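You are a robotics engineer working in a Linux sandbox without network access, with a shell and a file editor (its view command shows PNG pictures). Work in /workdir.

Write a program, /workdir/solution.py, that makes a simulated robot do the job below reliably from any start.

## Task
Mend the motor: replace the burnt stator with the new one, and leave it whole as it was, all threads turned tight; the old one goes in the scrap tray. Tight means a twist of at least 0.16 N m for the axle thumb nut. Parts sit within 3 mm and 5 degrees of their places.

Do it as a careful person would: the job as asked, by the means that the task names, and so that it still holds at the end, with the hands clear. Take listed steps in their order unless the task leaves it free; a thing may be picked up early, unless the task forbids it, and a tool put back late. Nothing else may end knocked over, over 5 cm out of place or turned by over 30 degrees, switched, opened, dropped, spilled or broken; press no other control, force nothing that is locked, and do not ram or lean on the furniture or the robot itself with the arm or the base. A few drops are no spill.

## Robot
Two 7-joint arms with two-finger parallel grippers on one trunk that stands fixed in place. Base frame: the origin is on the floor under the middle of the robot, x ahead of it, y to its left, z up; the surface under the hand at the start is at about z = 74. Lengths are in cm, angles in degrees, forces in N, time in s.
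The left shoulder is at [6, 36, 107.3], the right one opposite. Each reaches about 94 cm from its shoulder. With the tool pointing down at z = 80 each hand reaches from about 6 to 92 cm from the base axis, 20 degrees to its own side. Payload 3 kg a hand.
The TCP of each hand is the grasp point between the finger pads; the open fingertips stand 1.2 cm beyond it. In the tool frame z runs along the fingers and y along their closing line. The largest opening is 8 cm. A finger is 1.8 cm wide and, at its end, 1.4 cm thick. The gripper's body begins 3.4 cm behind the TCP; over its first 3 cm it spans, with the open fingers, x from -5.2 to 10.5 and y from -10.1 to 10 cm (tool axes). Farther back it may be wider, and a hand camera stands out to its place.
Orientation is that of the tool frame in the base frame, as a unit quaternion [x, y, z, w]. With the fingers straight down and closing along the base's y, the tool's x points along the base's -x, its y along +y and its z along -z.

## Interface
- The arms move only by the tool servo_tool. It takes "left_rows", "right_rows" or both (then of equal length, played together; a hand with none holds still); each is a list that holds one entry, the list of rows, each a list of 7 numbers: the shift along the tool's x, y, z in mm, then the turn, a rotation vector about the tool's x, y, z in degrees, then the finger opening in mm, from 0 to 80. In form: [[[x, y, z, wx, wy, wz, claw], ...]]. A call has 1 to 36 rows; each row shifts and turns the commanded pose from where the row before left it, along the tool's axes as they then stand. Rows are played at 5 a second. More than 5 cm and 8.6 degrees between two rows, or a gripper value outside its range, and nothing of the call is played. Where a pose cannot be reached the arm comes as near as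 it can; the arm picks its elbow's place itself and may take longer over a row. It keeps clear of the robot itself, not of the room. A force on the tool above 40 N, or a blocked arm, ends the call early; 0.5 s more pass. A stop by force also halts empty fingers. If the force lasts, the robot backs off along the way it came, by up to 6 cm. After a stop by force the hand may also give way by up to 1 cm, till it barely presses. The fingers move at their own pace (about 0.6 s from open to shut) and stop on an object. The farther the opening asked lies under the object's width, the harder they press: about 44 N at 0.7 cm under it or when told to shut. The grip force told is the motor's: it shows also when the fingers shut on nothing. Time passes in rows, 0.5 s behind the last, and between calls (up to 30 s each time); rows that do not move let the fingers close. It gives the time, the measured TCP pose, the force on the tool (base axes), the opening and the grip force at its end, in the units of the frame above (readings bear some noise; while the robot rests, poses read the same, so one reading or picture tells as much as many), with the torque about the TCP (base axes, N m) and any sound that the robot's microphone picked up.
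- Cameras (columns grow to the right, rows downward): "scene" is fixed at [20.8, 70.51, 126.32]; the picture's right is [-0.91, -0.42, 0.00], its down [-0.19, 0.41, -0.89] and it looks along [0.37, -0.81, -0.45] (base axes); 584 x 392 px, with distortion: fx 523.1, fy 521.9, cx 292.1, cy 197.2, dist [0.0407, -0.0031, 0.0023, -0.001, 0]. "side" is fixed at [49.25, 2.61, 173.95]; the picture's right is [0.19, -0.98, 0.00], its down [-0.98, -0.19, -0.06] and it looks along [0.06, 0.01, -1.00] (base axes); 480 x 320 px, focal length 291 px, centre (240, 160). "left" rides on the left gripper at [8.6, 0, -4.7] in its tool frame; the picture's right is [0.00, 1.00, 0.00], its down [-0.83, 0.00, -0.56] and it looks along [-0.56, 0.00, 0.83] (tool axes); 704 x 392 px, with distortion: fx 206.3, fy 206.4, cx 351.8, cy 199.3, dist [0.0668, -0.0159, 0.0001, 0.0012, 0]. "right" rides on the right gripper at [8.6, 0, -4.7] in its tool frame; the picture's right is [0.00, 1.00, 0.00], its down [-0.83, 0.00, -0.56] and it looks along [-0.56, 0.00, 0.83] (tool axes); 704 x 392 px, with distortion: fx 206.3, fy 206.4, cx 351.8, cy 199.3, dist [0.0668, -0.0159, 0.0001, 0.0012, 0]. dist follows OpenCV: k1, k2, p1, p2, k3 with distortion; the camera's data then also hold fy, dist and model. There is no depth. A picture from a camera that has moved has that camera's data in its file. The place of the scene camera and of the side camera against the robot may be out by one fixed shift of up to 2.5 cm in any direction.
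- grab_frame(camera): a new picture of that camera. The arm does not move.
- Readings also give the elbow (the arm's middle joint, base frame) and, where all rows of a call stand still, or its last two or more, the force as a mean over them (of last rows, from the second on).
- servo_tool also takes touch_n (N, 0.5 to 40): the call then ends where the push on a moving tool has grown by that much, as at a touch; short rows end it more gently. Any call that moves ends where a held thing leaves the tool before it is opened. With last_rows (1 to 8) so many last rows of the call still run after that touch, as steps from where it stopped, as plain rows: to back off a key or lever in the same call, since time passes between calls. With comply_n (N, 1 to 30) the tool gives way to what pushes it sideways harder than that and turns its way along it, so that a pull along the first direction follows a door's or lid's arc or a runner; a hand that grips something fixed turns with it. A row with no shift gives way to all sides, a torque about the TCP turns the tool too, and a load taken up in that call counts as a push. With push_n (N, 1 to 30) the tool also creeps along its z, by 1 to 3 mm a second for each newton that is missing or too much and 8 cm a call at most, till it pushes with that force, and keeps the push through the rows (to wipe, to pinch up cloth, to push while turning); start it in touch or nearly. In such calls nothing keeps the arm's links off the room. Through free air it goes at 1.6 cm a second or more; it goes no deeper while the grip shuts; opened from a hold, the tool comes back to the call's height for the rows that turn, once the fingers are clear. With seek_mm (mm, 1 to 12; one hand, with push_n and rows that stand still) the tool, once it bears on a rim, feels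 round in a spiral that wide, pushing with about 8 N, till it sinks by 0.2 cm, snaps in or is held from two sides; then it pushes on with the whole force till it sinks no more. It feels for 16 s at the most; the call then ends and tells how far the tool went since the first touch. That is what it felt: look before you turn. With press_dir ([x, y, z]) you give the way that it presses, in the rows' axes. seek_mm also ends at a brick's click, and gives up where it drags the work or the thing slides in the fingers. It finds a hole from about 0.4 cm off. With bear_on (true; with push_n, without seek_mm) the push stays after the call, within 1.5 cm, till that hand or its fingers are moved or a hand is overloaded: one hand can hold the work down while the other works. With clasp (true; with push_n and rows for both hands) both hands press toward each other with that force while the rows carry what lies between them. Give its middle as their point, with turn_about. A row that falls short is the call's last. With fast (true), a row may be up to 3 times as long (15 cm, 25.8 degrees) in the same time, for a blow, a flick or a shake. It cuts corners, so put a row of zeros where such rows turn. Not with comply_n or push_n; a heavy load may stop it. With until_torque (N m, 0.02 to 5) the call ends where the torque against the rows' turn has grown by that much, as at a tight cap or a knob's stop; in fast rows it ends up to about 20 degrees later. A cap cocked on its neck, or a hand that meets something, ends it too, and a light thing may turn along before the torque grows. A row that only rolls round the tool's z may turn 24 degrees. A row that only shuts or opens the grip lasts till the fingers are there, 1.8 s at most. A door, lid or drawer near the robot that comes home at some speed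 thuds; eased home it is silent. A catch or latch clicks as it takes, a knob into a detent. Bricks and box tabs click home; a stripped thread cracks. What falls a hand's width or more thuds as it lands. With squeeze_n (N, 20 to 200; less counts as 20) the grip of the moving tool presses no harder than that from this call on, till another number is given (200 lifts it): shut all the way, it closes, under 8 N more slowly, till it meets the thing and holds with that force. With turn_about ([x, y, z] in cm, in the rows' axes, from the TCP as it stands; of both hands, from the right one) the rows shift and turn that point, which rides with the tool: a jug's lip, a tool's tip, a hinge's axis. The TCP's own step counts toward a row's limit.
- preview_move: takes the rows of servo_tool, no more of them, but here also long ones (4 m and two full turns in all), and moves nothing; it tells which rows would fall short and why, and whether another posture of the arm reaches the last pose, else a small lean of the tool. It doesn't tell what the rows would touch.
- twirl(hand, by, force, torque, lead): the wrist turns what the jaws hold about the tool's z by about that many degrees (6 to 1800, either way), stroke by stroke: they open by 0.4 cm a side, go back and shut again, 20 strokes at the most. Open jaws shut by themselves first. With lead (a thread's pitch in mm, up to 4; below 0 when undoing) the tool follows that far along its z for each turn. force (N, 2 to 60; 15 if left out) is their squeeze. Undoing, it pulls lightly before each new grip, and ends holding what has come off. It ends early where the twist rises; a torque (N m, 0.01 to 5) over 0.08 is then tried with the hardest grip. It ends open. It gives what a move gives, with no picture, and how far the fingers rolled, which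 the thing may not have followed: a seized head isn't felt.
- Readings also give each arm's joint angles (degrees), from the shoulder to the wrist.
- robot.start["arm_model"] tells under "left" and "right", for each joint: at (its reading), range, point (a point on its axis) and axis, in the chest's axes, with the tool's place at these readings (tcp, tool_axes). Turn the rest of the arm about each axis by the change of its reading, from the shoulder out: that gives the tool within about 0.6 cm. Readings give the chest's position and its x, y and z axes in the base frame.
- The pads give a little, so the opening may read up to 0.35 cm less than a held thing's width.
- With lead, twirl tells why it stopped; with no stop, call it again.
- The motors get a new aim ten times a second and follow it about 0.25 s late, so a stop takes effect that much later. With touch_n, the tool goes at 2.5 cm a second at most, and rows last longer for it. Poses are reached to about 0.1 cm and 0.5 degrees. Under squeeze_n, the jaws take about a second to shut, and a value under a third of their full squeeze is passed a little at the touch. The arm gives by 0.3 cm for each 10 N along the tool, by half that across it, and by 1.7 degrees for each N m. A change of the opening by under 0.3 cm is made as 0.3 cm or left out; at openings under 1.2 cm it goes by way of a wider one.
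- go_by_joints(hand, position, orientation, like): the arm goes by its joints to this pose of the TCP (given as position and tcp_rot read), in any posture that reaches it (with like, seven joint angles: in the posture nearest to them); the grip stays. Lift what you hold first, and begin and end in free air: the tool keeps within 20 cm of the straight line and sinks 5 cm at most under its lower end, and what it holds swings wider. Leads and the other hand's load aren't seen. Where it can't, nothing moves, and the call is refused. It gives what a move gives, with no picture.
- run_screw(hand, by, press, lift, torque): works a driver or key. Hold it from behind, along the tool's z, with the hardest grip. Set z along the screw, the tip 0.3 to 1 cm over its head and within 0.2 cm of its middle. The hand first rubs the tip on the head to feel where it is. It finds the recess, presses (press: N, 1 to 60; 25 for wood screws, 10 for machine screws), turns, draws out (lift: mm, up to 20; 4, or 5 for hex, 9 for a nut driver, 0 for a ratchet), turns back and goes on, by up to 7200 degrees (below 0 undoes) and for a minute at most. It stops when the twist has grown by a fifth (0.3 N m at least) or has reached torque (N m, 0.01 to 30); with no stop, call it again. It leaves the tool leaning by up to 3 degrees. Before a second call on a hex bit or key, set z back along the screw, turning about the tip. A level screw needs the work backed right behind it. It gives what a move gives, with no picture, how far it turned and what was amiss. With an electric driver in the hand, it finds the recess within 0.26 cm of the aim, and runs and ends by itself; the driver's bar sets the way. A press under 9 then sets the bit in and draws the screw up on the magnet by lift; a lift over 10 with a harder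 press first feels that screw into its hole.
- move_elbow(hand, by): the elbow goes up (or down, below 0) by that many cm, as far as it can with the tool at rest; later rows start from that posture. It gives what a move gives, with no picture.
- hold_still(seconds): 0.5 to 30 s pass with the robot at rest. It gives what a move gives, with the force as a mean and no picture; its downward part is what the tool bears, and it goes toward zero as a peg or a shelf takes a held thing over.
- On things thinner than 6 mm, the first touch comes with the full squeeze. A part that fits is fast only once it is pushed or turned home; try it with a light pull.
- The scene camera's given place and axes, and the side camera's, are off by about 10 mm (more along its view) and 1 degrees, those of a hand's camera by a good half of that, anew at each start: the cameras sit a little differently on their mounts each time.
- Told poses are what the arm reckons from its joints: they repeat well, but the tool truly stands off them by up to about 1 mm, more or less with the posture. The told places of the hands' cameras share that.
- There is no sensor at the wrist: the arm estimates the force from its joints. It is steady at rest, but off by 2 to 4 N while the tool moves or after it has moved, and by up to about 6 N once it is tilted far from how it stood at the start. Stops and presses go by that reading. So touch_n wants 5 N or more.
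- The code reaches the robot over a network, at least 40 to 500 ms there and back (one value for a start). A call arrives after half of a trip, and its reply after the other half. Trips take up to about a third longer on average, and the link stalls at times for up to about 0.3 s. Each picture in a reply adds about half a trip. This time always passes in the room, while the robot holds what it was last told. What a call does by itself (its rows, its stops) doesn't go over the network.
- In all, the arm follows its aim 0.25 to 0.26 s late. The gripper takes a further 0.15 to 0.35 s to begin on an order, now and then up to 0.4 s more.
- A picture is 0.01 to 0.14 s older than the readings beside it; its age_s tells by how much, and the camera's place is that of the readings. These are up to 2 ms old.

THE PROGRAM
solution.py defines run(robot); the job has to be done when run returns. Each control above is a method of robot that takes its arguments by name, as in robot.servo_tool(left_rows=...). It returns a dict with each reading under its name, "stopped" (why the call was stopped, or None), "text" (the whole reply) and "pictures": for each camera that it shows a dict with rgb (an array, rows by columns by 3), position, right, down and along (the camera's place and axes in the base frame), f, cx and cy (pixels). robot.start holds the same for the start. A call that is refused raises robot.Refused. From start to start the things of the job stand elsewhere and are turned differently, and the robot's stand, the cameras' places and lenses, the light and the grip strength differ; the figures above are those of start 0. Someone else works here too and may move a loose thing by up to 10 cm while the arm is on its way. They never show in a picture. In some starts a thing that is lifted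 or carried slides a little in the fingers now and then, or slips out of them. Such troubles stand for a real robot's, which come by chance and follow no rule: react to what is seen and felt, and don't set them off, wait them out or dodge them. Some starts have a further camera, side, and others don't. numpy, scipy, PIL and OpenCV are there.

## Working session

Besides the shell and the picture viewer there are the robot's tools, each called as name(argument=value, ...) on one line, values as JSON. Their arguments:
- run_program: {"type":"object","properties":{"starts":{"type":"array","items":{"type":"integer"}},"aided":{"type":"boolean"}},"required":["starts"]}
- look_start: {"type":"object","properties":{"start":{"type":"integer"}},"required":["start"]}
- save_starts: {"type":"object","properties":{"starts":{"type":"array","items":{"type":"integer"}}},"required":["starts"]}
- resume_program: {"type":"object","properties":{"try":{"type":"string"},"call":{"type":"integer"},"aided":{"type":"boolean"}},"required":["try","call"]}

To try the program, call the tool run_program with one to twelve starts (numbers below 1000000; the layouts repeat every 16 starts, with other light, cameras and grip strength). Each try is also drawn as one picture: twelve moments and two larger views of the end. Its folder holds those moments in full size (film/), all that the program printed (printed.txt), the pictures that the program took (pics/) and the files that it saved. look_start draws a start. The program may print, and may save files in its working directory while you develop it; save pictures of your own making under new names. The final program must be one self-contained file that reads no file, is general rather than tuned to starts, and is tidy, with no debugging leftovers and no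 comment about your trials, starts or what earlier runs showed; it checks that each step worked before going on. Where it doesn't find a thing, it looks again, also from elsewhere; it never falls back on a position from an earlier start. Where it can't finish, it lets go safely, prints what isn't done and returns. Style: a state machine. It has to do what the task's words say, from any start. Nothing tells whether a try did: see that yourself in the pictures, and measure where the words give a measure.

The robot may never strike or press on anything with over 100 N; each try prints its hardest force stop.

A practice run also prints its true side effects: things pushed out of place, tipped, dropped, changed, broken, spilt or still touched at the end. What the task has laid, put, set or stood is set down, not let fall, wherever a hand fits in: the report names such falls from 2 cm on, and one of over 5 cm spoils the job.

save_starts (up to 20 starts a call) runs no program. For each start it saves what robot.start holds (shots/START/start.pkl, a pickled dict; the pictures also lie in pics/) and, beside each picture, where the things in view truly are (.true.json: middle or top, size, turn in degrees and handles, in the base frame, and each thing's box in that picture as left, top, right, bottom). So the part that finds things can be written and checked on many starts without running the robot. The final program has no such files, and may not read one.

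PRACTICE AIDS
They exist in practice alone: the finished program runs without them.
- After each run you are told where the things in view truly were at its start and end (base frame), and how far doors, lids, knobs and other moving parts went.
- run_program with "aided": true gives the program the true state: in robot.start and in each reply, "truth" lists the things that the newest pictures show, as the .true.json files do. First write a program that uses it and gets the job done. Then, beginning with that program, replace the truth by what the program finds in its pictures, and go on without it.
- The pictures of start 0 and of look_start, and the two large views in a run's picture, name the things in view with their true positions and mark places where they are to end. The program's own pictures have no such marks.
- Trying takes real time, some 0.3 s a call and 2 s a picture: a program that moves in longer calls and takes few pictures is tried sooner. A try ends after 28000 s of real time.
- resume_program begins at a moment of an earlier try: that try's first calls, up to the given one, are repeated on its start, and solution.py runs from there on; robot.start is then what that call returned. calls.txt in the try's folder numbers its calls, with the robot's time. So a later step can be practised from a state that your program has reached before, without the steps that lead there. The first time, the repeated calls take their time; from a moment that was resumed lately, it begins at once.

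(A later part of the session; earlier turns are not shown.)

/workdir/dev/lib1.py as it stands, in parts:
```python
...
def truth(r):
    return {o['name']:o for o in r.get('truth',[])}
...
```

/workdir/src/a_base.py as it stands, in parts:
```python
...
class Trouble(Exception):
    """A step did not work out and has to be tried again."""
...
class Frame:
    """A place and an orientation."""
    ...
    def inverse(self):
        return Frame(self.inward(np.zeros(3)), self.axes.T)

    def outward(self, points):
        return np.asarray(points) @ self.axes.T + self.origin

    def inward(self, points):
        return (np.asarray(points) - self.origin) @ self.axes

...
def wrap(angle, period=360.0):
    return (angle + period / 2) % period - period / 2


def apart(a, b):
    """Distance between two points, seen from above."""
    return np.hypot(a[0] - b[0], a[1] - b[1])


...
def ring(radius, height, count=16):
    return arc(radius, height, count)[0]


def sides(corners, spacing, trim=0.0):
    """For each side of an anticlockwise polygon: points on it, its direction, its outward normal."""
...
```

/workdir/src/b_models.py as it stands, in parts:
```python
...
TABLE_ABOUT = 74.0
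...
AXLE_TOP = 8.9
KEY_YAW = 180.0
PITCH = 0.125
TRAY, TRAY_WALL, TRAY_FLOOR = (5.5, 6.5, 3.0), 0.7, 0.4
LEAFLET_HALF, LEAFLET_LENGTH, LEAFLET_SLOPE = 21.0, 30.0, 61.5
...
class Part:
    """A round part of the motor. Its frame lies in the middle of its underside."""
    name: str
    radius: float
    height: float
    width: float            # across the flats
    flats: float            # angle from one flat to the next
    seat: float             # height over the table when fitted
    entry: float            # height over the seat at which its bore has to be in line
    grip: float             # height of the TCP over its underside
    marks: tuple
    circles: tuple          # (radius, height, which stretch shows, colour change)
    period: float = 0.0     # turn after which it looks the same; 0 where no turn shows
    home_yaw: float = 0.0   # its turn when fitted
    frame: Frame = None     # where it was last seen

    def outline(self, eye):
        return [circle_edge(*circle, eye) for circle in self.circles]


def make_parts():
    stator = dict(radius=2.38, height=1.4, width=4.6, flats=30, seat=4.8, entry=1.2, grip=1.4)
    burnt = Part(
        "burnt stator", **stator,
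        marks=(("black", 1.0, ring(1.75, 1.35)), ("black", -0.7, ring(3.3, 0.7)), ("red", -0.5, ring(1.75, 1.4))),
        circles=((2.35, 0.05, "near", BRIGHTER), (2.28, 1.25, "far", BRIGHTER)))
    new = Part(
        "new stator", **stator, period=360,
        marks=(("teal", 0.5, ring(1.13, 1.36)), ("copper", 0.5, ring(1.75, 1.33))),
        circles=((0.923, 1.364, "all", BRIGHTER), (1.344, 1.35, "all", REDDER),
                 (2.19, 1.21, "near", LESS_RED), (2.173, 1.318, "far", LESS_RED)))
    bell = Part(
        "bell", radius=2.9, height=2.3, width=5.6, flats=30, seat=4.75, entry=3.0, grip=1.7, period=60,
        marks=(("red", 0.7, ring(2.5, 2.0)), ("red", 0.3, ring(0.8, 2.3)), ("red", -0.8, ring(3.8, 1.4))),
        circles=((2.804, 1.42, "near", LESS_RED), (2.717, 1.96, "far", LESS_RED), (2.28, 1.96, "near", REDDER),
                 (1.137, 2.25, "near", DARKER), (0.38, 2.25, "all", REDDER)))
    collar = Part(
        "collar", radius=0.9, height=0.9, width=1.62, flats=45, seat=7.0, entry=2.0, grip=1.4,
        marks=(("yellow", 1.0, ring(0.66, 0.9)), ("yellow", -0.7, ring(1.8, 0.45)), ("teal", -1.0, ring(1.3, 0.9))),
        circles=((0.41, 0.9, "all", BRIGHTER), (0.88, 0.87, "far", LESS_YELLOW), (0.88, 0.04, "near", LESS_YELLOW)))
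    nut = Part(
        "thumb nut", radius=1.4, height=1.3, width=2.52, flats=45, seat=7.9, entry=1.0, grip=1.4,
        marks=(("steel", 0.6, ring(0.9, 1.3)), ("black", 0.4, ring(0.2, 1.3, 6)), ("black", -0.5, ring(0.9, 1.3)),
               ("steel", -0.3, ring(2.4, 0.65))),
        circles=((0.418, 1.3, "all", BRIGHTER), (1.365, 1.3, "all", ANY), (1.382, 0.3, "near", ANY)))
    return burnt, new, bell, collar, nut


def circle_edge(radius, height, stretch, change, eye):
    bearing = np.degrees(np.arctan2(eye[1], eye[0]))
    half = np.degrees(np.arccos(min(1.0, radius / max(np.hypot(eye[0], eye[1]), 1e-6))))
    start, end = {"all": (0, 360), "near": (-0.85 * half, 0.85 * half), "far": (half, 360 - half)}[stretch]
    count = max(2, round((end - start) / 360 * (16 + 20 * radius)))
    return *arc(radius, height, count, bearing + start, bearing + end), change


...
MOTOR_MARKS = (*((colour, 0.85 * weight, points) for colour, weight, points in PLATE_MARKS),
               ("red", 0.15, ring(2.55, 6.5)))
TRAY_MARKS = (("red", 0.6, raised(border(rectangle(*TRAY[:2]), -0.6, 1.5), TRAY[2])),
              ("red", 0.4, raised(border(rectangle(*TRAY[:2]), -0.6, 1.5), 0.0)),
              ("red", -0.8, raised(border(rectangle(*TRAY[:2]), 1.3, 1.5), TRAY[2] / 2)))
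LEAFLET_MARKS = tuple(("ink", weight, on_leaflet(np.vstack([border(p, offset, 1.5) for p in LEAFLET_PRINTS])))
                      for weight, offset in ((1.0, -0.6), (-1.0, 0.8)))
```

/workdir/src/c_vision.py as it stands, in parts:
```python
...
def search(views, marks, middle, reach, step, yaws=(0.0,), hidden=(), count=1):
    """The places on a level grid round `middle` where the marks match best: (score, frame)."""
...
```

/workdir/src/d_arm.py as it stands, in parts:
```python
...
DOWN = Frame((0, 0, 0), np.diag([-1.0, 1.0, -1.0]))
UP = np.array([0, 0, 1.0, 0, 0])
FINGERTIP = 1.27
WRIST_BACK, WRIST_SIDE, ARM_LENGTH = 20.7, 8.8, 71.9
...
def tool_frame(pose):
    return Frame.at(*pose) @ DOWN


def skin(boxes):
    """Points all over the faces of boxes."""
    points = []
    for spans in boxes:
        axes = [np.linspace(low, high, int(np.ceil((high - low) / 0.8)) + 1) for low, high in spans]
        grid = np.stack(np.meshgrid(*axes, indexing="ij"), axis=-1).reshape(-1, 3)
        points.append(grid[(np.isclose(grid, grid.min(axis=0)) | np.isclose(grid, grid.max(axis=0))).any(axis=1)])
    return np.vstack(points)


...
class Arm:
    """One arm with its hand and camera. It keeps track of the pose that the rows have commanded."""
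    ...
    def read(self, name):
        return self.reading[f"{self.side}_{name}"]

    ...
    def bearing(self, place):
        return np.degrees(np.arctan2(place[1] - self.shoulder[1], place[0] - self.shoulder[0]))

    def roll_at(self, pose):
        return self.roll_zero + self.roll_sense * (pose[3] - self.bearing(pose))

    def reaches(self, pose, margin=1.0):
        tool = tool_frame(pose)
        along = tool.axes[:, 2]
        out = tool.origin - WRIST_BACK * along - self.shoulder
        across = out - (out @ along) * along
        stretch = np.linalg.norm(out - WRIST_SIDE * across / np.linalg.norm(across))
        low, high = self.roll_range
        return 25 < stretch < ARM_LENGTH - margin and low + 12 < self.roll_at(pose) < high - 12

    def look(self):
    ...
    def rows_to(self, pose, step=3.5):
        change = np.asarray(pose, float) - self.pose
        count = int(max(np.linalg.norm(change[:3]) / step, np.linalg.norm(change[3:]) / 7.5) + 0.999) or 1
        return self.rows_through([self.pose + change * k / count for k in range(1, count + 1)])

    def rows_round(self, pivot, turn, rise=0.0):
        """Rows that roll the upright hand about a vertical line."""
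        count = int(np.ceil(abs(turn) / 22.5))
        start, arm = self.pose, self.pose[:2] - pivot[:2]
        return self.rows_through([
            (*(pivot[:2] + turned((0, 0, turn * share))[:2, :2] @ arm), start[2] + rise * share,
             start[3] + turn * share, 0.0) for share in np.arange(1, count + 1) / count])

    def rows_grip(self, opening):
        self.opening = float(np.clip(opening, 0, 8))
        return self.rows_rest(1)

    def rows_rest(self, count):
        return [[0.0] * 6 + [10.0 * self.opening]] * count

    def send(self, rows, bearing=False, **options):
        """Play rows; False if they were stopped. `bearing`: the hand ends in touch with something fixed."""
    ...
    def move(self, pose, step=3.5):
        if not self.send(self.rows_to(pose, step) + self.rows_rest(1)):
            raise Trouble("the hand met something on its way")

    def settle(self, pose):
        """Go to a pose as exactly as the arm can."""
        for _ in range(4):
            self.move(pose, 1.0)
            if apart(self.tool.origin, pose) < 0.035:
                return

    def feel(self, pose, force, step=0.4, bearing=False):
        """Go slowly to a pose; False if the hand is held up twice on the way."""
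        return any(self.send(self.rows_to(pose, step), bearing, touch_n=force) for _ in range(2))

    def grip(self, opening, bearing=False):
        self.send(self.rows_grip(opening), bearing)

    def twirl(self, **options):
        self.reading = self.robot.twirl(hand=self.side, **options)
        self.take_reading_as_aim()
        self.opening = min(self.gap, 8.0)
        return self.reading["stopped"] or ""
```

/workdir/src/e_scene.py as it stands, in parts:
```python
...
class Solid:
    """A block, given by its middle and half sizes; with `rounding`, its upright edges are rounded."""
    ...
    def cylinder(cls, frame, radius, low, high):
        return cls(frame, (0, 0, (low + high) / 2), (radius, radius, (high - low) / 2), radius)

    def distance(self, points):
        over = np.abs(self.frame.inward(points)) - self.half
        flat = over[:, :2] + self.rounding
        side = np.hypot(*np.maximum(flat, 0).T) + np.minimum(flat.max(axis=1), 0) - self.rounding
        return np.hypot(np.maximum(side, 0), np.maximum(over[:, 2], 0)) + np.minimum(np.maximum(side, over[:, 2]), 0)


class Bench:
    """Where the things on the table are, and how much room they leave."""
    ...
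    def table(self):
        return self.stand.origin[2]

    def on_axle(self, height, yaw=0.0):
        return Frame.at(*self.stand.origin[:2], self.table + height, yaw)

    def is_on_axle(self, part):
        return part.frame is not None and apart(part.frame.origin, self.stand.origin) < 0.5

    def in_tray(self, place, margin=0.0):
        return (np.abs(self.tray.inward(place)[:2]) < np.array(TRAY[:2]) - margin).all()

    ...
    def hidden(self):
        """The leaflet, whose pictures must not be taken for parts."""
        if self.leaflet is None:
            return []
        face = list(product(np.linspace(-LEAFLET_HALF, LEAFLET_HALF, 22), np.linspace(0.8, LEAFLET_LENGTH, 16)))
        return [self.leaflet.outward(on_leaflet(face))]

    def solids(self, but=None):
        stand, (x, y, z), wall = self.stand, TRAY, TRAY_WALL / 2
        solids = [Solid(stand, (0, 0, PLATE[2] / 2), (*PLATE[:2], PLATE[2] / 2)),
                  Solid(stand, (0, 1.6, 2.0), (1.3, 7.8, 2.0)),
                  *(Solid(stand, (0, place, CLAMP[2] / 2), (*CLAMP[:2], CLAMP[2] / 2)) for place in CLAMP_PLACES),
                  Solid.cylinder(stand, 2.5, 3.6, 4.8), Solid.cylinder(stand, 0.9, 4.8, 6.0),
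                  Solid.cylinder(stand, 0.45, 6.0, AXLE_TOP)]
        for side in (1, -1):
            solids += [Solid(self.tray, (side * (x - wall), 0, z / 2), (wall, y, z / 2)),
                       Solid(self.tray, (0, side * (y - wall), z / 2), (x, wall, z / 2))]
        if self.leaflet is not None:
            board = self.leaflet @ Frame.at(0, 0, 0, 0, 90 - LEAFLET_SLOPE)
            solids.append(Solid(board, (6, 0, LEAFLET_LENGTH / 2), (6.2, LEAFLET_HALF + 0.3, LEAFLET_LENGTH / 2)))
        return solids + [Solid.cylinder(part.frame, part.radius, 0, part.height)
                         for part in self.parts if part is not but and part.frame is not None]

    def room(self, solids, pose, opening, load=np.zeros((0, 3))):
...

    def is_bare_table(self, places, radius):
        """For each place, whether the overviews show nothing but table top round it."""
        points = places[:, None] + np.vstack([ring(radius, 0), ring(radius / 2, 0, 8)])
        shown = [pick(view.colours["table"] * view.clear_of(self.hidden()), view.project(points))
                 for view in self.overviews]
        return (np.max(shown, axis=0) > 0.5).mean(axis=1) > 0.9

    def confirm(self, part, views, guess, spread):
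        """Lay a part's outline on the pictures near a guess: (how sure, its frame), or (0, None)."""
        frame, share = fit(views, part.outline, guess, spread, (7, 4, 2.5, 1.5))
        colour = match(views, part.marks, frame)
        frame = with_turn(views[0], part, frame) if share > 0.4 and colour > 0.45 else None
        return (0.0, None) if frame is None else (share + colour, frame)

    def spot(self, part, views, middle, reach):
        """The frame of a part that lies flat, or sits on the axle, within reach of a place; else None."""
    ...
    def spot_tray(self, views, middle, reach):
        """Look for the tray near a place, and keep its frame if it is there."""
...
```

```bash
cd /workdir; python3 - <<'E'
import re
p='src/b_models.py'; s=open(p).read()
s=s.replace('''    flats: float            # angle from one flat to the next
''','''    flats: tuple            # angle of the first flat, and from one to the next
''')
s=s.replace('''    period: float = 0.0     # turn after which it looks the same; 0 where no turn shows
    home_yaw: float = 0.0   # its turn when fitted
    frame: Frame = None     # where it was last seen

    def outline(self, eye):
        return [circle_edge(*circle, eye) for circle in self.circles]
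''','''    period: float = 15.0    # turn after which it looks the same
    frame: Frame = None     # where it lies; None while it is in a hand or missing

    def outline(self, eye):
        return [circle_edge(*circle, eye) for circle in self.circles]

    def skin(self):
        return np.vstack([ring(self.radius * share, height, 24)
                          for share, height in ((0.0, 0.0), (0.5, 0.0), (1.0, 0.0), (1.0, self.height))])

    def flat_yaws(self):
        """The yaws at which a hand's fingers meet two flats."""
        first, step = self.flats
        return (self.frame.yaw + first) % step + np.arange(-270, 270, step)
''')
s=s.replace('width=4.6, flats=30','width=4.6, flats=(0, 30)').replace('width=5.6, flats=30, seat=4.75, entry=3.0, grip=1.7, period=60','width=5.6, flats=(15, 30), seat=4.75, entry=3.0, grip=1.7, period=60')
s=s.replace('width=1.62, flats=45','width=1.62, flats=(22.5, 45)').replace('width=2.52, flats=45','width=2.52, flats=(22.5, 45)')
open(p,'w').write(s)

p='src/d_arm.py'; s=open(p).read()
s=s.replace('''    def reaches(self, pose, margin=1.0):
        tool = tool_frame(pose)
        along = tool.axes[:, 2]
        out = tool.origin - WRIST_BACK * along - self.shoulder
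        across = out - (out @ along) * along
        stretch = np.linalg.norm(out - WRIST_SIDE * across / np.linalg.norm(across))
        low, high = self.roll_range
        return 25 < stretch < ARM_LENGTH - margin and low + 12 < self.roll_at(pose) < high - 12
''','''    def stretch(self, pose):
        """How far the wrist is from the shoulder at a pose."""
        tool = tool_frame(pose)
        along = tool.axes[:, 2]
        out = tool.origin - WRIST_BACK * along - self.shoulder
        across = out - (out @ along) * along
        return np.linalg.norm(out - WRIST_SIDE * across / np.linalg.norm(across))

    def reaches(self, pose, margin=1.0):
        low, high = self.roll_range
        return 25 < self.stretch(pose) < ARM_LENGTH - margin and low + 12 < self.roll_at(pose) < high - 12

    def within_reach(self, pose):
        """The pose, drawn in toward the shoulder as far as needed."""
        pose = np.array(pose, float)
        while self.stretch(pose) > ARM_LENGTH - 0.3:
            pose[:2] += 0.005 * (self.shoulder[:2] - pose[:2])
        return pose
''')
s=s.replace('''def skin(boxes):''','''def placing(held, place, yaw):
    """The pose of a hand that holds its part level at a place."""
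    up = held.axes[:, 2]
    lean = np.degrees(np.arctan2(up[0], -up[2]))
    return np.array([*(place - tool_frame((0, 0, 0, yaw, lean)).outward(held.origin)), yaw, lean])


def skin(boxes):''')
open(p,'w').write(s)

p='src/e_scene.py'; s=open(p).read()
s=s.replace('''        if self.leaflet is not None:
            board = self.leaflet @ Frame.at(0, 0, 0, 0, 90 - LEAFLET_SLOPE)
            solids.append(Solid(board, (6, 0, LEAFLET_LENGTH / 2), (6.2, LEAFLET_HALF + 0.3, LEAFLET_LENGTH / 2)))
        return solids + [Solid.cylinder(part.frame, part.radius, 0, part.height)
                         for part in self.parts if part is not but and part.frame is not None]
''','''        return solids + self.backdrop() + [Solid.cylinder(part.frame, part.radius, 0, part.height)
                                           for part in self.parts if part is not but and part.frame is not None]
''')
s=s.replace('''    def solids(self, but=None):''','''    def backdrop(self):
        """The leaflet's board: the only thing that stands as high as a hand at the axle."""
        if self.leaflet is None:
            return []
        board = self.leaflet @ Frame.at(0, 0, 0, 0, 90 - LEAFLET_SLOPE)
        return [Solid(board, (6, 0, LEAFLET_LENGTH / 2), (6.2, LEAFLET_HALF + 0.3, LEAFLET_LENGTH / 2))]

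    def solids(self, but=None):''')
s=s.replace('''    def in_tray(self''','''    def stack(self):
        """The parts on the axle, from the bottom up."""
        return sorted(filter(self.is_on_axle, self.parts), key=lambda part: part.frame.origin[2] + part.height)

    def is_seated(self, part):
        turn = wrap(part.frame.yaw - self.stand.yaw - KEY_YAW) if part.period == 360 else 0.0
        return self.is_on_axle(part) and abs(part.frame.origin[2] - self.table - part.seat) < 0.2 and abs(turn) < 4

    def in_tray(self''')
s=s.replace('''    def is_bare_table(''','''    def roomiest(self, options, solids):
        """The cheapest of (cost, pose, opening, ...) once a lack of room is priced in; None if all are too tight."""
        best, lowest = None, np.inf
        for option in sorted(options, key=lambda option: option[0]):
            cost, pose, opening = option[:3]
            if cost >= lowest:
                break
            for rise in (0, 1.5, 3, 4.5, 6.5, 9):
                room = self.room(solids, pose + rise * UP, opening)
                cost = max(cost, option[0] + 3 / min(room, 1.2) - 2.5) if room > 0.12 else np.inf
                if cost >= lowest:
                    break
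            else:
                best, lowest = option[1:], cost
        return best

    def is_bare_table(''')
open(p,'w').write(s)
E
cat > src/f_job.py <<'E'
# ---------------------------------------------------------------- the job

HOVER = 4.2             # a hand waits this far over a grasp or a set-down: above all loose things
CLEARANCE = 1.3         # room kept on the way from place to place
LEANS = (0, 7, -7, 12, -12, 16, -16, 20, -20, 24, -24, 30, -30)
SLACKS = ((1.0, 0.0), (0.6, 1.5), (0.35, 4.0))      # gap beside each open finger, and its cost
BORE_SEARCH = ((0, 0), (0.12, 0), (-0.12, 0), (0, 0.12), (0, -0.12), (0.24, 0), (-0.24, 0),
               (0.15, 0.15), (-0.15, 0.15), (-0.15, -0.15), (0.15, -0.15), (0.36, 0), (-0.36, 0))
SURVEYS = ((48, 20), (58, 16), (38, 24), (50, 32))
LOOKOUTS = ((0, 0, 0), (8, 0, 0), (-12, 0, 0), (0, -18, 0), (0, 18, 0), (0, 0, 90), (0, 0, -90),
            (-16, -22, 0), (-16, 22, 0), (10, -25, 0), (10, 25, 0), (-26, 0, 0))
NUT_SHUT, NUT_OPEN = 2.0, 3.7
NUT_TWIST = 0.25
MOST_STEPS, MOST_SETBACKS = 150, 14


class Job:
    """The state machine. Each state does one step, checks it, and returns the next state."""

    def __init__(self, robot):
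        self.robot = robot
        self.arms = [Arm(robot, side) for side in ("left", "right")]
        self.bench = Bench()
        self.burnt, *self.rebuilt = self.bench.parts
        self.nut = self.rebuilt[-1]
        self.main = None        # the arm that works at the axle
        self.arm = None         # the arm that is out over the table
        self.part = None        # the part being dealt with
        self.last_seen = None   # where to begin looking for it
        self.tight = False

    def work(self):
        state, setbacks = self.survey, 0
        for _ in range(MOST_STEPS):
            try:
                state = state()
            except (Trouble, self.robot.Refused) as trouble:
                print(f"Setback in '{state.__name__}' ({self.part.name if self.part else 'stand'}): {trouble}")
                setbacks += 1
                state = self.recover if self.main else self.survey
            if state is None:
                return
            if setbacks > MOST_SETBACKS:
                break
        self.give_up()

    # ------------------------------------------------------------ states

    def survey(self):
        """Find the leaflet, the stand and the tray roughly, from high up."""
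        bench, middle = self.bench, np.array([72.0, 0.0, TABLE_ABOUT])
        for x, y in SURVEYS:
            for arm in self.arms:
                arm.move((x, y * arm.outwards, TABLE_ABOUT + 34, 0, 0))
            bench.overviews = views = [arm.look() for arm in self.arms]
            (score, leaflet), = search(views, LEAFLET_MARKS, middle, 50, 0.5, range(-60, 61, 3))
            bench.leaflet = leaflet if score > 0.36 else bench.leaflet
            (score, stand), = search(views, MOTOR_MARKS, middle, 50, 0.5, range(-90, 90, 4), bench.hidden())
            bench.stand = stand if score > 0.35 else bench.stand
            (score, tray), = search(views, TRAY_MARKS, middle, 50, 0.5, range(-90, 90, 5), bench.hidden())
            bench.tray = tray if score > 0.43 else bench.tray
            if None not in (bench.leaflet, bench.stand, bench.tray):
                break
        if None in (bench.stand, bench.tray):
            raise Trouble("the stand or the tray is not to be seen")
        return self.measure

    def measure(self):
        """Measure the stand by sight and touch, with the arm that is nearer to it."""
        bench = self.bench
        arm = min(self.arms, key=lambda arm: apart(arm.shoulder, bench.stand.origin))
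        self.switch_to(arm)
        views = self.calibrate(SLIDING_TURNING)
        views.append(self.look_from(bench.stand.origin, 12.5, 0))
        above = np.array([*bench.stand.origin, 0, 0]) + (self.nut.seat + self.nut.height + FINGERTIP + 0.05) * UP
        arm.grip(0)
        if not arm.feel(above + 0.7 * UP, 6, 0.3) or arm.feel(above - 1.0 * UP, 5, 0.1):
            above = above + UP * (arm.tool.origin[2] > above[2] + 0.7) * 0
        rise = arm.tool.origin[2] - above[2]
        arm.send(arm.rows_to(above + 2 * UP) + arm.rows_grip(8))
        if not -0.9 < rise < 1.8:
            raise Trouble("the nut is not where it was seen")
        bench.stand.origin[2] += rise
        bench.stand, share = fit(views, motor_outline, bench.stand, SLIDING_TURNING, (5, 3, 2, 1.5), MOUNT_SPREAD)
        if share < 0.55:
            raise Trouble("the stand's outline does not fit the pictures")
        if bench.leaflet is not None:
            (_, bench.leaflet), = search(views[:2], LEAFLET_MARKS, np.array([*bench.leaflet.origin[:2], bench.table]),
                                         3, 0.2, bench.leaflet.yaw + np.arange(-7, 8))
        bench.spot_tray(views[:2], bench.tray.origin, 4)
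        for part in (self.burnt, *self.rebuilt[1:]):
            part.frame = bench.on_axle(part.seat, bench.stand.yaw)
        self.main, self.last_seen = arm, bench.stand.origin
        return self.choose

    def choose(self):
        """Decide from where the parts are what comes next."""
        bench, stack = self.bench, self.bench.stack()
        missing = [part for part in bench.parts if part.frame is None]
        if missing:
            self.part = missing[0]
            return self.find
        if stack != self.rebuilt[:len(stack)] or not all(bench.is_seated(p) or p is self.nut for p in stack):
            self.part = stack[-1]
            return self.unscrew if self.part is self.nut else self.pick
        if not bench.in_tray(self.burnt.frame.origin, self.burnt.radius):
            self.part = self.burnt
            return self.pick
        if len(stack) < len(self.rebuilt):
            self.part = self.rebuilt[len(stack)]
            return self.pick
        self.part = self.nut
        return self.inspect if self.tight else self.screw_down

    def find(self):
        """Look for the part from one place after another."""
        bench, part = self.bench, self.part
        for focus, (x, y, yaw) in product((self.last_seen, bench.stand.origin), LOOKOUTS):
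            place = np.clip(focus + (x, y, 0), bench.stand.origin - 30, bench.stand.origin + 30)
            pose = (*place[:2], bench.table + 16, yaw, 0)
            self.use(min(self.arms, key=lambda arm: apart(arm.within_reach(pose), pose) + 12 * (arm is not self.arm)))
            view = self.look_from(place, 16, yaw)
            part.frame = bench.spot(part, [view], self.arm.pose, 22)
            if part.frame is not None:
                return self.choose
        raise Trouble("it is not to be found")

    def unscrew(self):
        """Turn the nut stroke by stroke till it follows a light pull."""
        arm, nut = self.use(self.main), self.nut
        self.tight = False
        low, high = self.stroke()
        self.go_round_nut(low)
        for _ in range(int(9 * 360 / (high - low))):
            self.turn_nut(high - low)
            if not self.nut_is_threaded():
                return self.lift()
            arm.send(arm.rows_grip(NUT_OPEN) + arm.rows_round(nut.frame.origin, low - high))
        raise Trouble("it does not come off")

    def pick(self):
        """Take a part from the axle or from where it lies."""
        bench, part = self.bench, self.part
        pose, opening, arm = self.plan_grasp()
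        self.use(arm)
        self.travel(pose + HOVER * UP, opening)
        if not bench.is_on_axle(part):
            planned = part.frame
            self.last_seen = planned.origin
            part.frame = bench.spot(part, [arm.look()], planned.origin, 13)
            if part.frame is None:
                return self.choose
            shift, turn = part.frame.origin - planned.origin, wrap(part.frame.yaw - planned.yaw, part.period)
            if np.linalg.norm(shift) > 0.35 or abs(turn) > 6:
                return self.choose
            pose = pose + (*shift, turn, 0)
            arm.move(pose + HOVER * UP)
        if not arm.feel(pose, 8):
            raise Trouble("the fingers met something on the way down")
        arm.settle(pose)
        if not bench.is_on_axle(part):
            _, frame = bench.confirm(part, [arm.look()], part.frame, SLIDING)
            if frame is None or apart(frame.origin, part.frame.origin) > 0.4:
                raise Trouble("it no longer lies between the fingers")
        arm.grip(part.width - 0.8, bearing=True)
        self.check_grip()
        return self.lift()

    def carry(self):
        """Decide where the part in the hand goes."""
        if self.destination(self.arm, self.arm.held) is None:
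            return self.park
        return self.scrap if self.part is self.burnt else self.fit_on

    def park(self):
        """Lay the part on a free piece of the table."""
        pose, opening = self.plan_parking()
        self.travel(pose + HOVER * UP)
        self.set_down(pose, opening)
        self.part.frame = self.bench.spot(self.part, [self.arm.look()], self.last_seen, 13)
        return self.choose

    def scrap(self):
        """Lay the burnt stator in the tray."""
        arm, bench = self.arm, self.bench
        pose, opening = self.destination(arm, arm.held)
        self.travel(pose + HOVER * UP)
        planned = bench.tray
        self.find_tray(arm.look())
        if apart(bench.tray.origin, planned.origin) > 0.5 or abs(wrap(bench.tray.yaw - planned.yaw, 180)) > 8:
            return self.carry
        self.travel(pose + HOVER * UP)
        self.set_down(pose, opening)
        self.check_scrap()
        return self.choose

    def fit_on(self):
        """Put the part over the axle and feel it down to its seat."""
        arm, bench, part = self.arm, self.bench, self.part
        pose, opening = self.destination(arm, arm.held)
        self.travel(pose + (AXLE_TOP + CLEARANCE + 0.1 - part.seat) * UP)
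        view = arm.look()
        if not self.measure_load(view) or self.destination(arm, arm.held) is None:
            return self.park
        stand, share = fit([view], stand_outline, bench.stand, SLIDING, (3, 2, 1.5))
        if share < 0.3 or apart(stand.origin, bench.stand.origin) > 0.3:
            stand = bench.stand
        turn = wrap(stand.yaw + KEY_YAW - (arm.aim @ arm.held).yaw) if part.period == 360 else 0.0
        rest = AXLE_TOP - 0.3 if part is self.nut else part.seat
        for x, y in BORE_SEARCH:
            place = stand.origin + Frame.at(0, 0, rest, pose[3]).outward((x, y, 0))
            seated = placing(arm.held, place, pose[3] + turn)
            arm.settle(seated + (part.seat + part.entry + 0.3 - rest) * UP)
            arm.feel(seated - 0.2 * UP, 6, 0.12, bearing=True)
            self.check_grip()
            if arm.tool.origin[2] - seated[2] < 0.22:
                break
        else:
            raise Trouble("it does not go over the axle")
        if part is self.nut:
            return self.start_thread
        self.let_go(opening)
        part.frame = bench.spot(part, [arm.look()], bench.stand.origin, 1)
        return self.choose

    def start_thread(self):
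        """Give the nut, which rests on the axle's tip, its first turn."""
        arm, nut = self.arm, self.nut
        nut.frame = self.bench.on_axle(AXLE_TOP - 0.25, (arm.tool @ arm.held).yaw)
        self.turn_nut(self.turn_range()[0] - arm.pose[3], press=0.12)
        self.nut_is_threaded()
        arm.held = None
        arm.grip(NUT_OPEN, bearing=True)
        return self.choose

    def screw_down(self):
        """Run the nut down stroke by stroke, then tighten it against a measured twist."""
        arm, bench, nut = self.use(self.main), self.bench, self.nut
        low, high = self.stroke()
        for _ in range(int(9 * 360 / (high - low))):
            low, high = self.stroke()
            self.go_round_nut(high)
            if self.turn_nut(low - high, press=0.08, until_torque=NUT_TWIST):
                arm.grip(NUT_OPEN, bearing=True)
                continue
            arm.grip(NUT_OPEN, bearing=True)
            if nut.frame.origin[2] < bench.table + nut.seat + 0.3 and self.nut_resists() and self.nut_resists():
                self.tight = True
                break
        self.let_go(NUT_OPEN)
        nut.frame = bench.spot(nut, [arm.look()], bench.stand.origin, 1)
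        if not (self.tight and nut.frame is not None and bench.is_seated(nut)):
            self.tight = False
            raise Trouble("it is not tight on its seat")
        return self.choose

    def inspect(self):
        """Look the work over once more, and take the hands away."""
        self.use(self.main)
        self.part = self.burnt
        self.check_scrap()
        if self.burnt.frame is None or not self.bench.in_tray(self.burnt.frame.origin, self.burnt.radius):
            return self.choose
        self.switch_to(None)
        print("The motor is mended: new stator in, nut tight, burnt stator in the tray.")
        return None

    def recover(self):
        """Get the hand clear after a setback, and find out what became of the part."""
        arm = self.arm
        if arm.held is not None and not self.is_gripping():
            self.last_seen, arm.held = arm.tool.origin, None
        if arm.held is None and arm.gap > arm.opening + 0.15:
            arm.grip(arm.gap + 1.2, bearing=True)
        rise = np.clip(self.bench.table + 12 - arm.pose[2], 0, None if self.near_axle() else HOVER)
        arm.move(arm.pose + rise * UP, 0.7)
        return self.choose if arm.held is None else self.park

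    def give_up(self):
        """Lay down what is held, take the hands away, and say what is left to do."""
        steps = (self.recover, self.park, lambda: self.switch_to(None)) if self.main else ()
        for step in steps:
            try:
                if step != self.park or self.arm.held is not None:
                    step()
            except (Trouble, self.robot.Refused) as trouble:
                print(f"Could not tidy up: {trouble}")
        stack = self.bench.stack() if self.main else []
        left = [f"{part.name} not fitted" for part in self.rebuilt if part not in stack or self.burnt in stack]
        if self.burnt.frame is None or not self.bench.in_tray(self.burnt.frame.origin):
            left.append("burnt stator not in the tray")
        print("NOT DONE:", ", ".join(left + ["nut not tight"] * (not self.tight)) or "last check failed")

    # ------------------------------------------------------------ moving about

    def switch_to(self, arm):
        """Make way for an arm by drawing the other one back; with None, draw both back."""
        for other in self.arms:
            if other is not arm:
                rest = np.array([other.shoulder[0] + 31, other.shoulder[1], self.bench.table + 34, 0, 0])
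                if apart(other.pose, rest) > 1:
                    self.arm = other
                    self.travel(rest)
        self.arm = arm or self.arm

    def use(self, arm):
        self.switch_to(arm)
        if not arm.calibrated:
            self.calibrate(FIXED)
        return arm

    def near_axle(self):
        return apart(self.arm.pose, self.bench.stand.origin) < 4

    def load(self):
        return np.zeros((0, 3)) if self.arm.held is None else self.arm.held.outward(self.part.skin())

    def cleared(self, pose, opening, room):
        """A pose, raised till the hand and its load have that much room."""
        pose, solids = np.array(pose, float), self.bench.solids()
        while pose[2] < self.bench.table + 34 and self.bench.room(
                solids, self.arm.within_reach(pose), opening, self.load()) < room:
            pose[2] += 0.7
        return pose

    def travel(self, goal, opening=None):
        """Go to a pose over whatever stands between. A load is carried low."""
        arm = self.arm
        opening = arm.opening if opening is None else opening
        start, change, laden = arm.pose, goal - arm.pose, arm.held is not None
        count = int(max(np.hypot(*change[:2]) / (2 if laden else 3), np.hypot(*change[3:]) / 7) + 0.9)
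        if count:
            way = start + change * np.linspace(0, 1, count + 1)[:, None]
            way[:, 2] = (min if laden else max)(start[2], goal[2])
            heights = np.array([self.cleared(pose, max(opening, arm.gap), CLEARANCE)[2] for pose in way])
            heights[[0, -1]] = np.maximum(heights[[0, -1]], (start[2], goal[2]))
            heights = np.minimum(np.maximum.accumulate(heights), np.maximum.accumulate(heights[::-1])[::-1])
            steps = np.abs(np.subtract.outer(np.arange(count + 1), np.arange(count + 1)))
            way[:, 2] = (heights - 1.5 * np.maximum(steps - 1, 0)).max(axis=1)
            way = [arm.within_reach(pose) for pose in way]
            if way[0][2] > start[2] + 0.1:
                arm.move(way[0], 2.5)
            arm.opening = opening
            if not arm.send([row for pose in way[1:] for row in arm.rows_to(pose, 4)] + arm.rows_rest(1)):
                raise Trouble("the hand met something on its way")
        arm.opening = opening
        if np.abs(goal - arm.pose).max() > 0.01 or not laden and abs(arm.gap - opening) > 0.3:
            arm.move(goal, 2.0)
        if laden:
            self.check_grip()

    def look_from(self, place, height, yaw):
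        pose = self.cleared((*place[:2], self.bench.table + height, yaw, 0), 8, 1.9)
        self.travel(self.arm.within_reach(pose), 8 if self.arm.held is None else None)
        return self.arm.look()

    def calibrate(self, spread):
        """Fit the camera's mount, and as far as `spread` allows the stand, to views from three sides."""
        arm, bench = self.arm, self.bench
        views = [bench.overviews[self.arms.index(arm)], self.look_from(bench.stand.origin, 24, 0)]
        if any(spread):
            (_, bench.stand), = search(views[1:], MOTOR_MARKS, bench.stand.origin, 5, 0.5,
                                       bench.stand.yaw + np.arange(-12, 13, 3))
        bench.stand, _ = fit(views, plate_outline, bench.stand, spread, (12, 8, 5), MOUNT_SPREAD)
        views += [self.look_from(bench.stand.origin, 14.5, yaw * arm.outwards) for yaw in (65, -90)]
        bench.stand, _ = fit(views, plate_outline, bench.stand, spread, (30, 20, 12, 8, 5), MOUNT_SPREAD)
        if any(spread):
            bench.stand = max((bench.stand, bench.stand @ Frame.at(0, 0, 0, 180)),
                              key=lambda stand: fit(views, stand_outline, stand, FIXED, (2.5,))[1])
        bench.stand, share = fit(views, stand_outline, bench.stand, spread, (4, 3, 2), MOUNT_SPREAD)
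        if share < 0.5:
            arm.mount[:] = 0
            raise Trouble("the stand's outline does not fit the pictures")
        arm.calibrated = True
        return views

    # ------------------------------------------------------------ planning

    def is_next(self, part):
        stack = [other for other in self.bench.stack() if other is not part]
        return stack + [part] == self.rebuilt[:len(stack) + 1]

    def destination(self, arm, held):
        """The pose and opening at which an arm can leave the part where it belongs now; else None."""
        bench, part = self.bench, self.part
        if part is self.burnt:
            spots = [(np.hypot(x, y), bench.tray.outward((x, y, TRAY_FLOOR)))
                     for x, y in product((0, -1.5, 1.5), (0, -2.2, 2.2))]
            return self.plan_set_down(arm, held, spots, bench.tray.yaw + np.arange(-360, 360, 15))
        if arm is not self.main or not self.is_next(part) or abs(held.origin[2] - part.grip) > 0.45:
            return None
        seat = bench.on_axle(part.seat, bench.stand.yaw + KEY_YAW)
        yaws = (seat @ held.inverse() @ DOWN).yaw + np.arange(-360, 361, part.period)
        poses = [placing(held, seat.origin, yaw) for yaw in (self.turn_range()[1:] if part is self.nut else yaws)]
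        return bench.roomiest([(abs(pose[3]) / 60, pose, part.width + 1.6) for pose in poses
                               if abs(pose[4]) < 3 and arm.reaches(pose, 0.2)], bench.backdrop())

    def plan_set_down(self, arm, held, spots, yaws):
        options = []
        for (cost, place), yaw in product(spots, yaws):
            pose = placing(held, place, yaw)
            if arm.reaches(pose):
                options += [(cost + abs(yaw) / 60 + extra, pose, self.part.width + 2 * slack) for slack, extra in SLACKS]
        return self.bench.roomiest(options, self.bench.solids(but=self.part))

    def plan_parking(self):
        """A pose and opening for laying the part down near by, with room round it, for the arm that needs it next."""
        arm, bench, part = self.arm, self.bench, self.part
        taker = self.main
        if part is self.burnt:
            taker = min(self.arms, key=lambda arm: apart(arm.shoulder, bench.tray.origin))
        places = bench.stand.origin + [(x, y, 0) for x in range(-32, 13, 2) for y in range(-32, 33, 2)]
        gaps = np.min([solid.distance(places + (0, 0, 0.5)) for solid in bench.solids(but=part)], axis=0) - part.radius
        costs = (np.hypot(*(places[:, :2] - arm.pose[:2]).T) / 4 + np.maximum(7 - gaps, 0) * 1.5
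                 + 8 * ~bench.is_bare_table(places, part.radius + 6.5))
        usable = (gaps > 2.5) & bench.is_bare_table(places, part.radius + 2.5)
        spots = [(cost, place) for cost, place in zip(costs[usable], places[usable])
                 if not bench.in_tray(place) and all(a.reaches((*place, 0, 0), 3) for a in (arm, taker))]
        plan = self.plan_set_down(arm, arm.held, sorted(spots, key=lambda spot: spot[0])[:25], range(-180, 181, 30))
        if plan is None:
            raise Trouble("there is no free place for it")
        return plan

    def plan_grasp(self):
        """The pose, opening and arm that take the part with most room, and if they can straight to its place."""
        bench, part = self.bench, self.part
        on_axle, (x, y, z) = bench.is_on_axle(part), part.frame.origin
        options = []
        for arm in self.arms:
            direct = {}
            for lean, yaw in product((0,) if on_axle else LEANS, part.flat_yaws()):
                tip = FINGERTIP * np.cos(np.radians(lean)) + 0.9 * np.sin(np.radians(abs(lean)))
                pose = np.array([x, y, z + max(part.grip, tip + 0.13), yaw, lean])
                if not arm.reaches(pose, 0.2 if on_axle and arm is self.main else 1.0):
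                    continue
                key = yaw if part.period == 360 else None
                if lean == 0 and key not in direct:
                    direct[key] = self.destination(arm, tool_frame(pose).inverse() @ part.frame)
                onward = direct[key] if lean == 0 else None
                cost = abs(lean) / 4 + abs(yaw) / 60 + 2 * (arm is not self.main)
                cost += 7 if onward is None else abs(onward[0][3]) / 60
                options += [(cost + extra, pose, part.width + 2 * slack, arm) for slack, extra in SLACKS]
                if part.height > 1.2 and not on_axle:
                    options += [(cost + extra + 9, pose + 0.65 * UP, part.width + 2 * slack, arm)
                                for slack, extra in SLACKS]
        plan = bench.roomiest(options, bench.backdrop() if on_axle else bench.solids(but=part))
        if plan is None:
            if not on_axle:
                self.last_seen, part.frame = part.frame.origin, None
            raise Trouble("no hand has room to take it")
        return plan

    # ------------------------------------------------------------ handling

    def is_gripping(self):
        return self.part.width - 0.35 < self.arm.gap < 2 * self.part.radius + 0.2 and self.arm.gap > self.arm.opening + 0.2

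    def check_grip(self):
        if not self.is_gripping():
            raise Trouble("it is not between the fingers")

    def lift(self):
        """Raise the part that the fingers have shut on, till it is clear of the axle or of the loose things."""
        arm, part = self.arm, self.part
        rise = HOVER
        if self.bench.is_on_axle(part):
            rise = self.bench.table + AXLE_TOP + CLEARANCE + 0.2 - part.frame.origin[2]
        arm.held, part.frame = arm.tool.inverse() @ part.frame, None
        arm.held.origin[1] = 0
        arm.held.axes = placed_level(arm.held, arm.pose)
        arm.move(arm.pose + rise * UP, 0.6)
        self.check_grip()
        return self.carry

    def measure_load(self, view):
        """Find how the part sits in the fingers; False if it does not sit square."""
        arm = self.arm
        _, frame = self.bench.confirm(self.part, [view], arm.tool @ arm.held, FLOATING)
        if frame is not None:
            arm.held = Frame(arm.tool.inward(frame.origin), arm.tool.axes.T @ frame.axes)
        return frame is not None

    def set_down(self, pose, opening):
        arm = self.arm
        if arm.feel(pose + 0.4 * UP, 6):
            arm.feel(pose - 0.6 * UP, 5, 0.1, bearing=True)
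        self.check_grip()
        if arm.tool.origin[2] > pose[2] + 0.85:
            raise Trouble("something lies under it")
        self.let_go(opening)

    def let_go(self, opening):
        """Open the fingers and rise from the part."""
        arm = self.arm
        if arm.held is not None:
            self.part.frame = Frame.at(*arm.tool.outward(arm.held.origin), (arm.tool @ arm.held).yaw)
        self.last_seen, arm.held = self.part.frame.origin, None
        arm.grip(opening, bearing=True)
        arm.send(arm.rows_to(arm.pose + 1.5 * UP, 0.5) + arm.rows_to(arm.pose + (HOVER - 1.5) * UP, 1.4)
                 + arm.rows_rest(1))

    def find_tray(self, view):
        """Measure the tray again, since it is loose and may have been moved."""
        bench = self.bench
        if bench.spot_tray([view], bench.tray.origin, 12):
            return
        for x, y, yaw in LOOKOUTS[:5]:
            if bench.spot_tray([self.look_from(bench.tray.origin + (x, y, 0), 20, yaw)], bench.tray.origin, 25):
                return
        raise Trouble("the tray is not to be seen")

    def check_scrap(self):
        view = self.look_from(self.bench.tray.origin + (4, 0, 0), 14, 0)
        self.find_tray(view)
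        self.last_seen = self.bench.tray.origin
        self.burnt.frame = self.bench.spot(self.burnt, [view], self.last_seen, 13)

    # ------------------------------------------------------------ the nut

    def turn_range(self):
        """The lowest and highest yaw between which the main hand turns freely over the axle."""
        bench, arm = self.bench, self.main
        place = bench.on_axle(self.nut.seat + self.nut.grip).origin
        ends = []
        for step in (-5, 5):
            yaw = middle = round(arm.bearing(place) / 2)
            while abs(yaw - middle) < 110 and arm.reaches((*place, yaw + step, 0), 0) and bench.room(
                    bench.backdrop(), (*place, yaw + step, 0), NUT_OPEN) > 1.5:
                yaw += step
            ends.append(yaw)
        return ends

    def stroke(self):
        """The lowest and highest yaw of a stroke, both with the fingers on the nut's flats."""
        low, high = self.turn_range()
        yaws = [yaw for yaw in self.nut.flat_yaws() if low <= yaw <= high]
        if len(yaws) < 2:
            raise Trouble("the hand has no room to turn")
        return yaws[0], yaws[-1]

    def go_round_nut(self, yaw):
        """Bring the open fingers round the nut on the axle, at a yaw."""
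        arm, nut = self.arm, self.nut
        pose = np.array([*nut.frame.origin, yaw, 0]) + (nut.grip - 0.05) * UP
        if np.linalg.norm(arm.pose[:3] - pose[:3]) < 0.6:
            arm.send(arm.rows_round(nut.frame.origin, yaw - arm.pose[3]) + arm.rows_to(pose))
            return
        self.travel(pose + 2.5 * UP, NUT_OPEN)
        if not arm.feel(pose, 8):
            raise Trouble("the fingers met something on the way down")
        arm.settle(pose)

    def turn_nut(self, turn, press=0.0, **options):
        """Shut the fingers and turn the nut along its thread; False if the turn was stopped."""
        arm, nut = self.arm, self.nut
        before = arm.pose[3]
        rows = arm.rows_grip(NUT_SHUT) + arm.rows_to(arm.pose - press * UP)
        done = arm.send(rows + arm.rows_round(nut.frame.origin, turn, PITCH * turn / 360), True, **options)
        self.check_grip()
        turn = arm.pose[3] - before
        height = max(nut.seat, nut.frame.origin[2] - self.bench.table + PITCH * turn / 360)
        nut.frame = self.bench.on_axle(height, nut.frame.yaw + turn)
        return done

    def nut_is_threaded(self):
        """Whether the nut holds against a light pull."""
        arm = self.arm
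        before = arm.tool.origin[2]
        arm.send(arm.rows_to(arm.pose + 0.35 * UP), bearing=True)
        threaded = arm.tool.origin[2] - before < 0.15
        arm.send(arm.rows_to(arm.pose - 0.35 * UP), bearing=True)
        return threaded

    def nut_resists(self):
        """Try the nut with the twist that it needs."""
        low, high = self.stroke()
        self.go_round_nut(min(high, low + 135))
        before = self.arm.pose[3]
        resists = "rose to the torque" in self.arm.twirl(by=40, force=20, lead=10 * PITCH, torque=NUT_TWIST)
        if not resists:
            self.nut.frame = self.nut.frame @ Frame.at(0, 0, 0, self.arm.pose[3] - before)
        return resists


def placed_level(held, pose):
    """The axes of a part that lay level when a hand at this pose took it."""
    tool = tool_frame(pose)
    return tool.axes.T @ Frame.at(0, 0, 0, (tool @ held).yaw).axes


def run(robot):
    Job(robot).work()
E
cat > dev/suffix.py <<'E'


# ======== dev only ========
import pickle, time as _time
np.set_printoptions(precision=2, suppress=True, linewidth=220)
_J = {}
_NAMES = {'bell': 'motor bell', 'collar': 'brass collar', 'thumb nut': 'axle thumb nut', 'burnt stator': 'burnt stator', 'new stator': 'new stator'}
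class _Spy:
    def __init__(s, robot): s._r = robot; s.n = 0; s.t = 0; s.truth = {}; s.last = None
    def __getattr__(s, k):
        f = getattr(s._r, k)
        if k in ('start', 'Refused'): return f
        def g(**kw):
            r = f(**kw); s.n += 1; s.t = r.get('time', s.t); s.last = r
            if k == 'grab_frame': s.truth = {o['name']: o for o in r.get('truth') or [] if 'centre' in o}
            heard = [l for l in r['text'].split('\n') if l.startswith('heard')]
            if heard or (r.get('stopped') and 'as much as was asked' not in r['stopped']): print('      [%d] %s %s' % (s.n, (r.get('stopped') or '')[:110], heard or ''))
            return r
        return g
def _tr(part):
    o = _J['spy'].truth.get(_NAMES[part.name])
    return None if o is None else (o['centre'][:2], o['foot_top_z'][0], o['yaw'], o['tilt'])
def _fr(f): return None if f is None else '%s y%.1f' % (f.origin, f.yaw)
_look = Arm.look
def look(self):
    v = _look(self); spy = _J['spy']; job = _J['job']; r = spy.last
    pic = dict(r['pictures'][self.side])
    pickle.dump(dict(pic=pic, p=self.tool.origin, q=self.read('tcp_rot'), gap=self.gap, truth=r.get('truth'), mount=self.mount.copy(), state=_J.get('state'), part=job.part and job.part.name, side=self.side,
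                     held=None if self.held is None else (self.held.origin, self.held.axes), stand=None if job.bench.stand is None else (job.bench.stand.origin, job.bench.stand.yaw)), open('v%03d.pkl' % spy.n, 'wb'))
    return v
Arm.look = look
def _wrap(cls, name, after):
    f = getattr(cls, name)
    def g(self, *a, **k):
        r = f(self, *a, **k); after(self, r, *a, **k); return r
    g.__name__ = name
    setattr(cls, name, g)
def _state(name):
    f = getattr(Job, name)
    def g(self):
        _J['state'] = name
        if name not in ('choose', 'carry'): print('[%d t%.0f] %s %s' % (_J['spy'].n, _J['spy'].t, name, self.part.name if self.part else ''))
        return f(self)
    g.__name__ = name
    setattr(Job, name, g)
for _n in _STATES if '_STATES' in globals() else 'survey measure choose find unscrew pick carry park scrap fit_on start_thread screw_down inspect recover'.split(): _state(_n)
_wrap(Job, 'measure', lambda s, r: print('   stand', _fr(s.bench.stand), 'tray', _fr(s.bench.tray), 'leaflet', _fr(s.bench.leaflet), s.arm.side, s.arm.mount, 'range', s.turn_range()))
_wrap(Job, 'plan_grasp', lambda s, r: print('   grasp', r[0], r[1], r[2].side))
_wrap(Job, 'plan_parking', lambda s, r: print('   parking', r[0], r[1]))
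_wrap(Bench, 'spot', lambda s, r, part, *a: print('   spot v%03d' % _J['spy'].n, part.name, _fr(r), 'T', _tr(part)))
_wrap(Bench, 'spot_tray', lambda s, r, *a: print('   tray v%03d' % _J['spy'].n, r, _fr(s.tray), 'T', [(o['centre'][:2], o['yaw']) for k, o in _J['spy'].truth.items() if k == 'scrap tray']))
_ml = Job.measure_load
def measure_load(self, view):
    h = self.arm.held; r = _ml(self, view); g = self.arm.held
    st, sh = fit([view], stand_outline, self.bench.stand, SLIDING, (3, 2, 1.5))
    print('   load v%03d' % _J['spy'].n, r, h.origin, '->', g.origin, 'turn %.1f' % wrap(g.yaw - h.yaw), _fr(self.arm.tool @ g), 'T', _tr(self.part), 'stand d', (st.origin - self.bench.stand.origin)[:2], '%.2f' % sh, 'yaw %.0f gap %.2f' % (self.arm.pose[3], self.arm.gap))
    return r
Job.measure_load = measure_load
def _felt(s, r, pose, force, step=0.4, bearing=False):
    if _J['state'] == 'fit_on' or (not r and step > 0.2): print('   feel', r, 'at', s.tool.origin, 'under %.2f' % (s.tool.outward(s.held.origin)[2] - _J['job'].bench.table if s.held else 0), 'F', s.read('wrist_force'))
_wrap(Arm, 'feel', _felt)
_wrap(Job, 'nut_is_threaded', lambda s, r: (not r or _J['state'] != 'unscrew') and print('   threaded', r, 'h %.2f' % (s.nut.frame.origin[2] - s.bench.table)))
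_wrap(Job, 'turn_nut', lambda s, r, *a, **k: r or print('   turn stopped h %.2f' % (s.nut.frame.origin[2] - s.bench.table), 'gap', s.arm.gap, 'M', s.arm.read('moment')))
_wrap(Job, 'nut_resists', lambda s, r: print('   resists', r, [l for l in _J['spy'].last['text'].split('\n') if 'rolled' in l]))
def run(robot):
    _J['spy'] = _Spy(robot); _J['job'] = Job(_J['spy']); t = _time.process_time()
    _J['job'].work()
    print('END calls %d t %.0f cpu %.0f' % (_J['spy'].n, _J['spy'].t, _time.process_time() - t))
E
cat > build.sh <<'E'
#!/bin/bash
cd /workdir; python3 - "$1" <<'P'
import glob,sys
s='\n\n'.join(open(f).read().strip('\n')+'\n' for f in sorted(glob.glob('src/[a-f]_*.py')))
open('main.py','w').write(s)
open('solution.py','w').write(s+(open('dev/suffix.py').read() if sys.argv[1]=='dev' else ''))
P
python3 -m py_compile solution.py && python3 -m pyflakes main.py 2>/dev/null; wc -l main.py
E
chmod +x build.sh; ./build.sh dev
```

```text
1383 main.py
```

```bash
cd /workdir; python3 - <<'E'
p='src/f_job.py'; s=open(p).read()
s=s.replace('''        if not arm.feel(above + 0.7 * UP, 6, 0.3) or arm.feel(above - 1.0 * UP, 5, 0.1):
            above = above + UP * (arm.tool.origin[2] > above[2] + 0.7) * 0
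        rise = arm.tool.origin[2] - above[2]
        arm.send(arm.rows_to(above + 2 * UP) + arm.rows_grip(8))
        if not -0.9 < rise < 1.8:
''','''        touched = not arm.feel(above - 1.5 * UP, 5, 0.1)
        rise = arm.tool.origin[2] - above[2]
        arm.send(arm.rows_to(arm.pose + 2 * UP) + arm.rows_grip(8))
        if not touched:
''')
s=s.replace('''        arm.held.axes = placed_level(arm.held, arm.pose)
''','')
s=s[:s.index('def placed_level')]+s[s.index('def run(robot)'):]
open(p,'w').write(s)
E
./build.sh dev; wc -l src/*
```

```text
1375 main.py
  108 src/a_base.py
  133 src/b_models.py
  216 src/c_vision.py
  182 src/d_arm.py
  152 src/e_scene.py
  584 src/f_job.py
 1375 total
```

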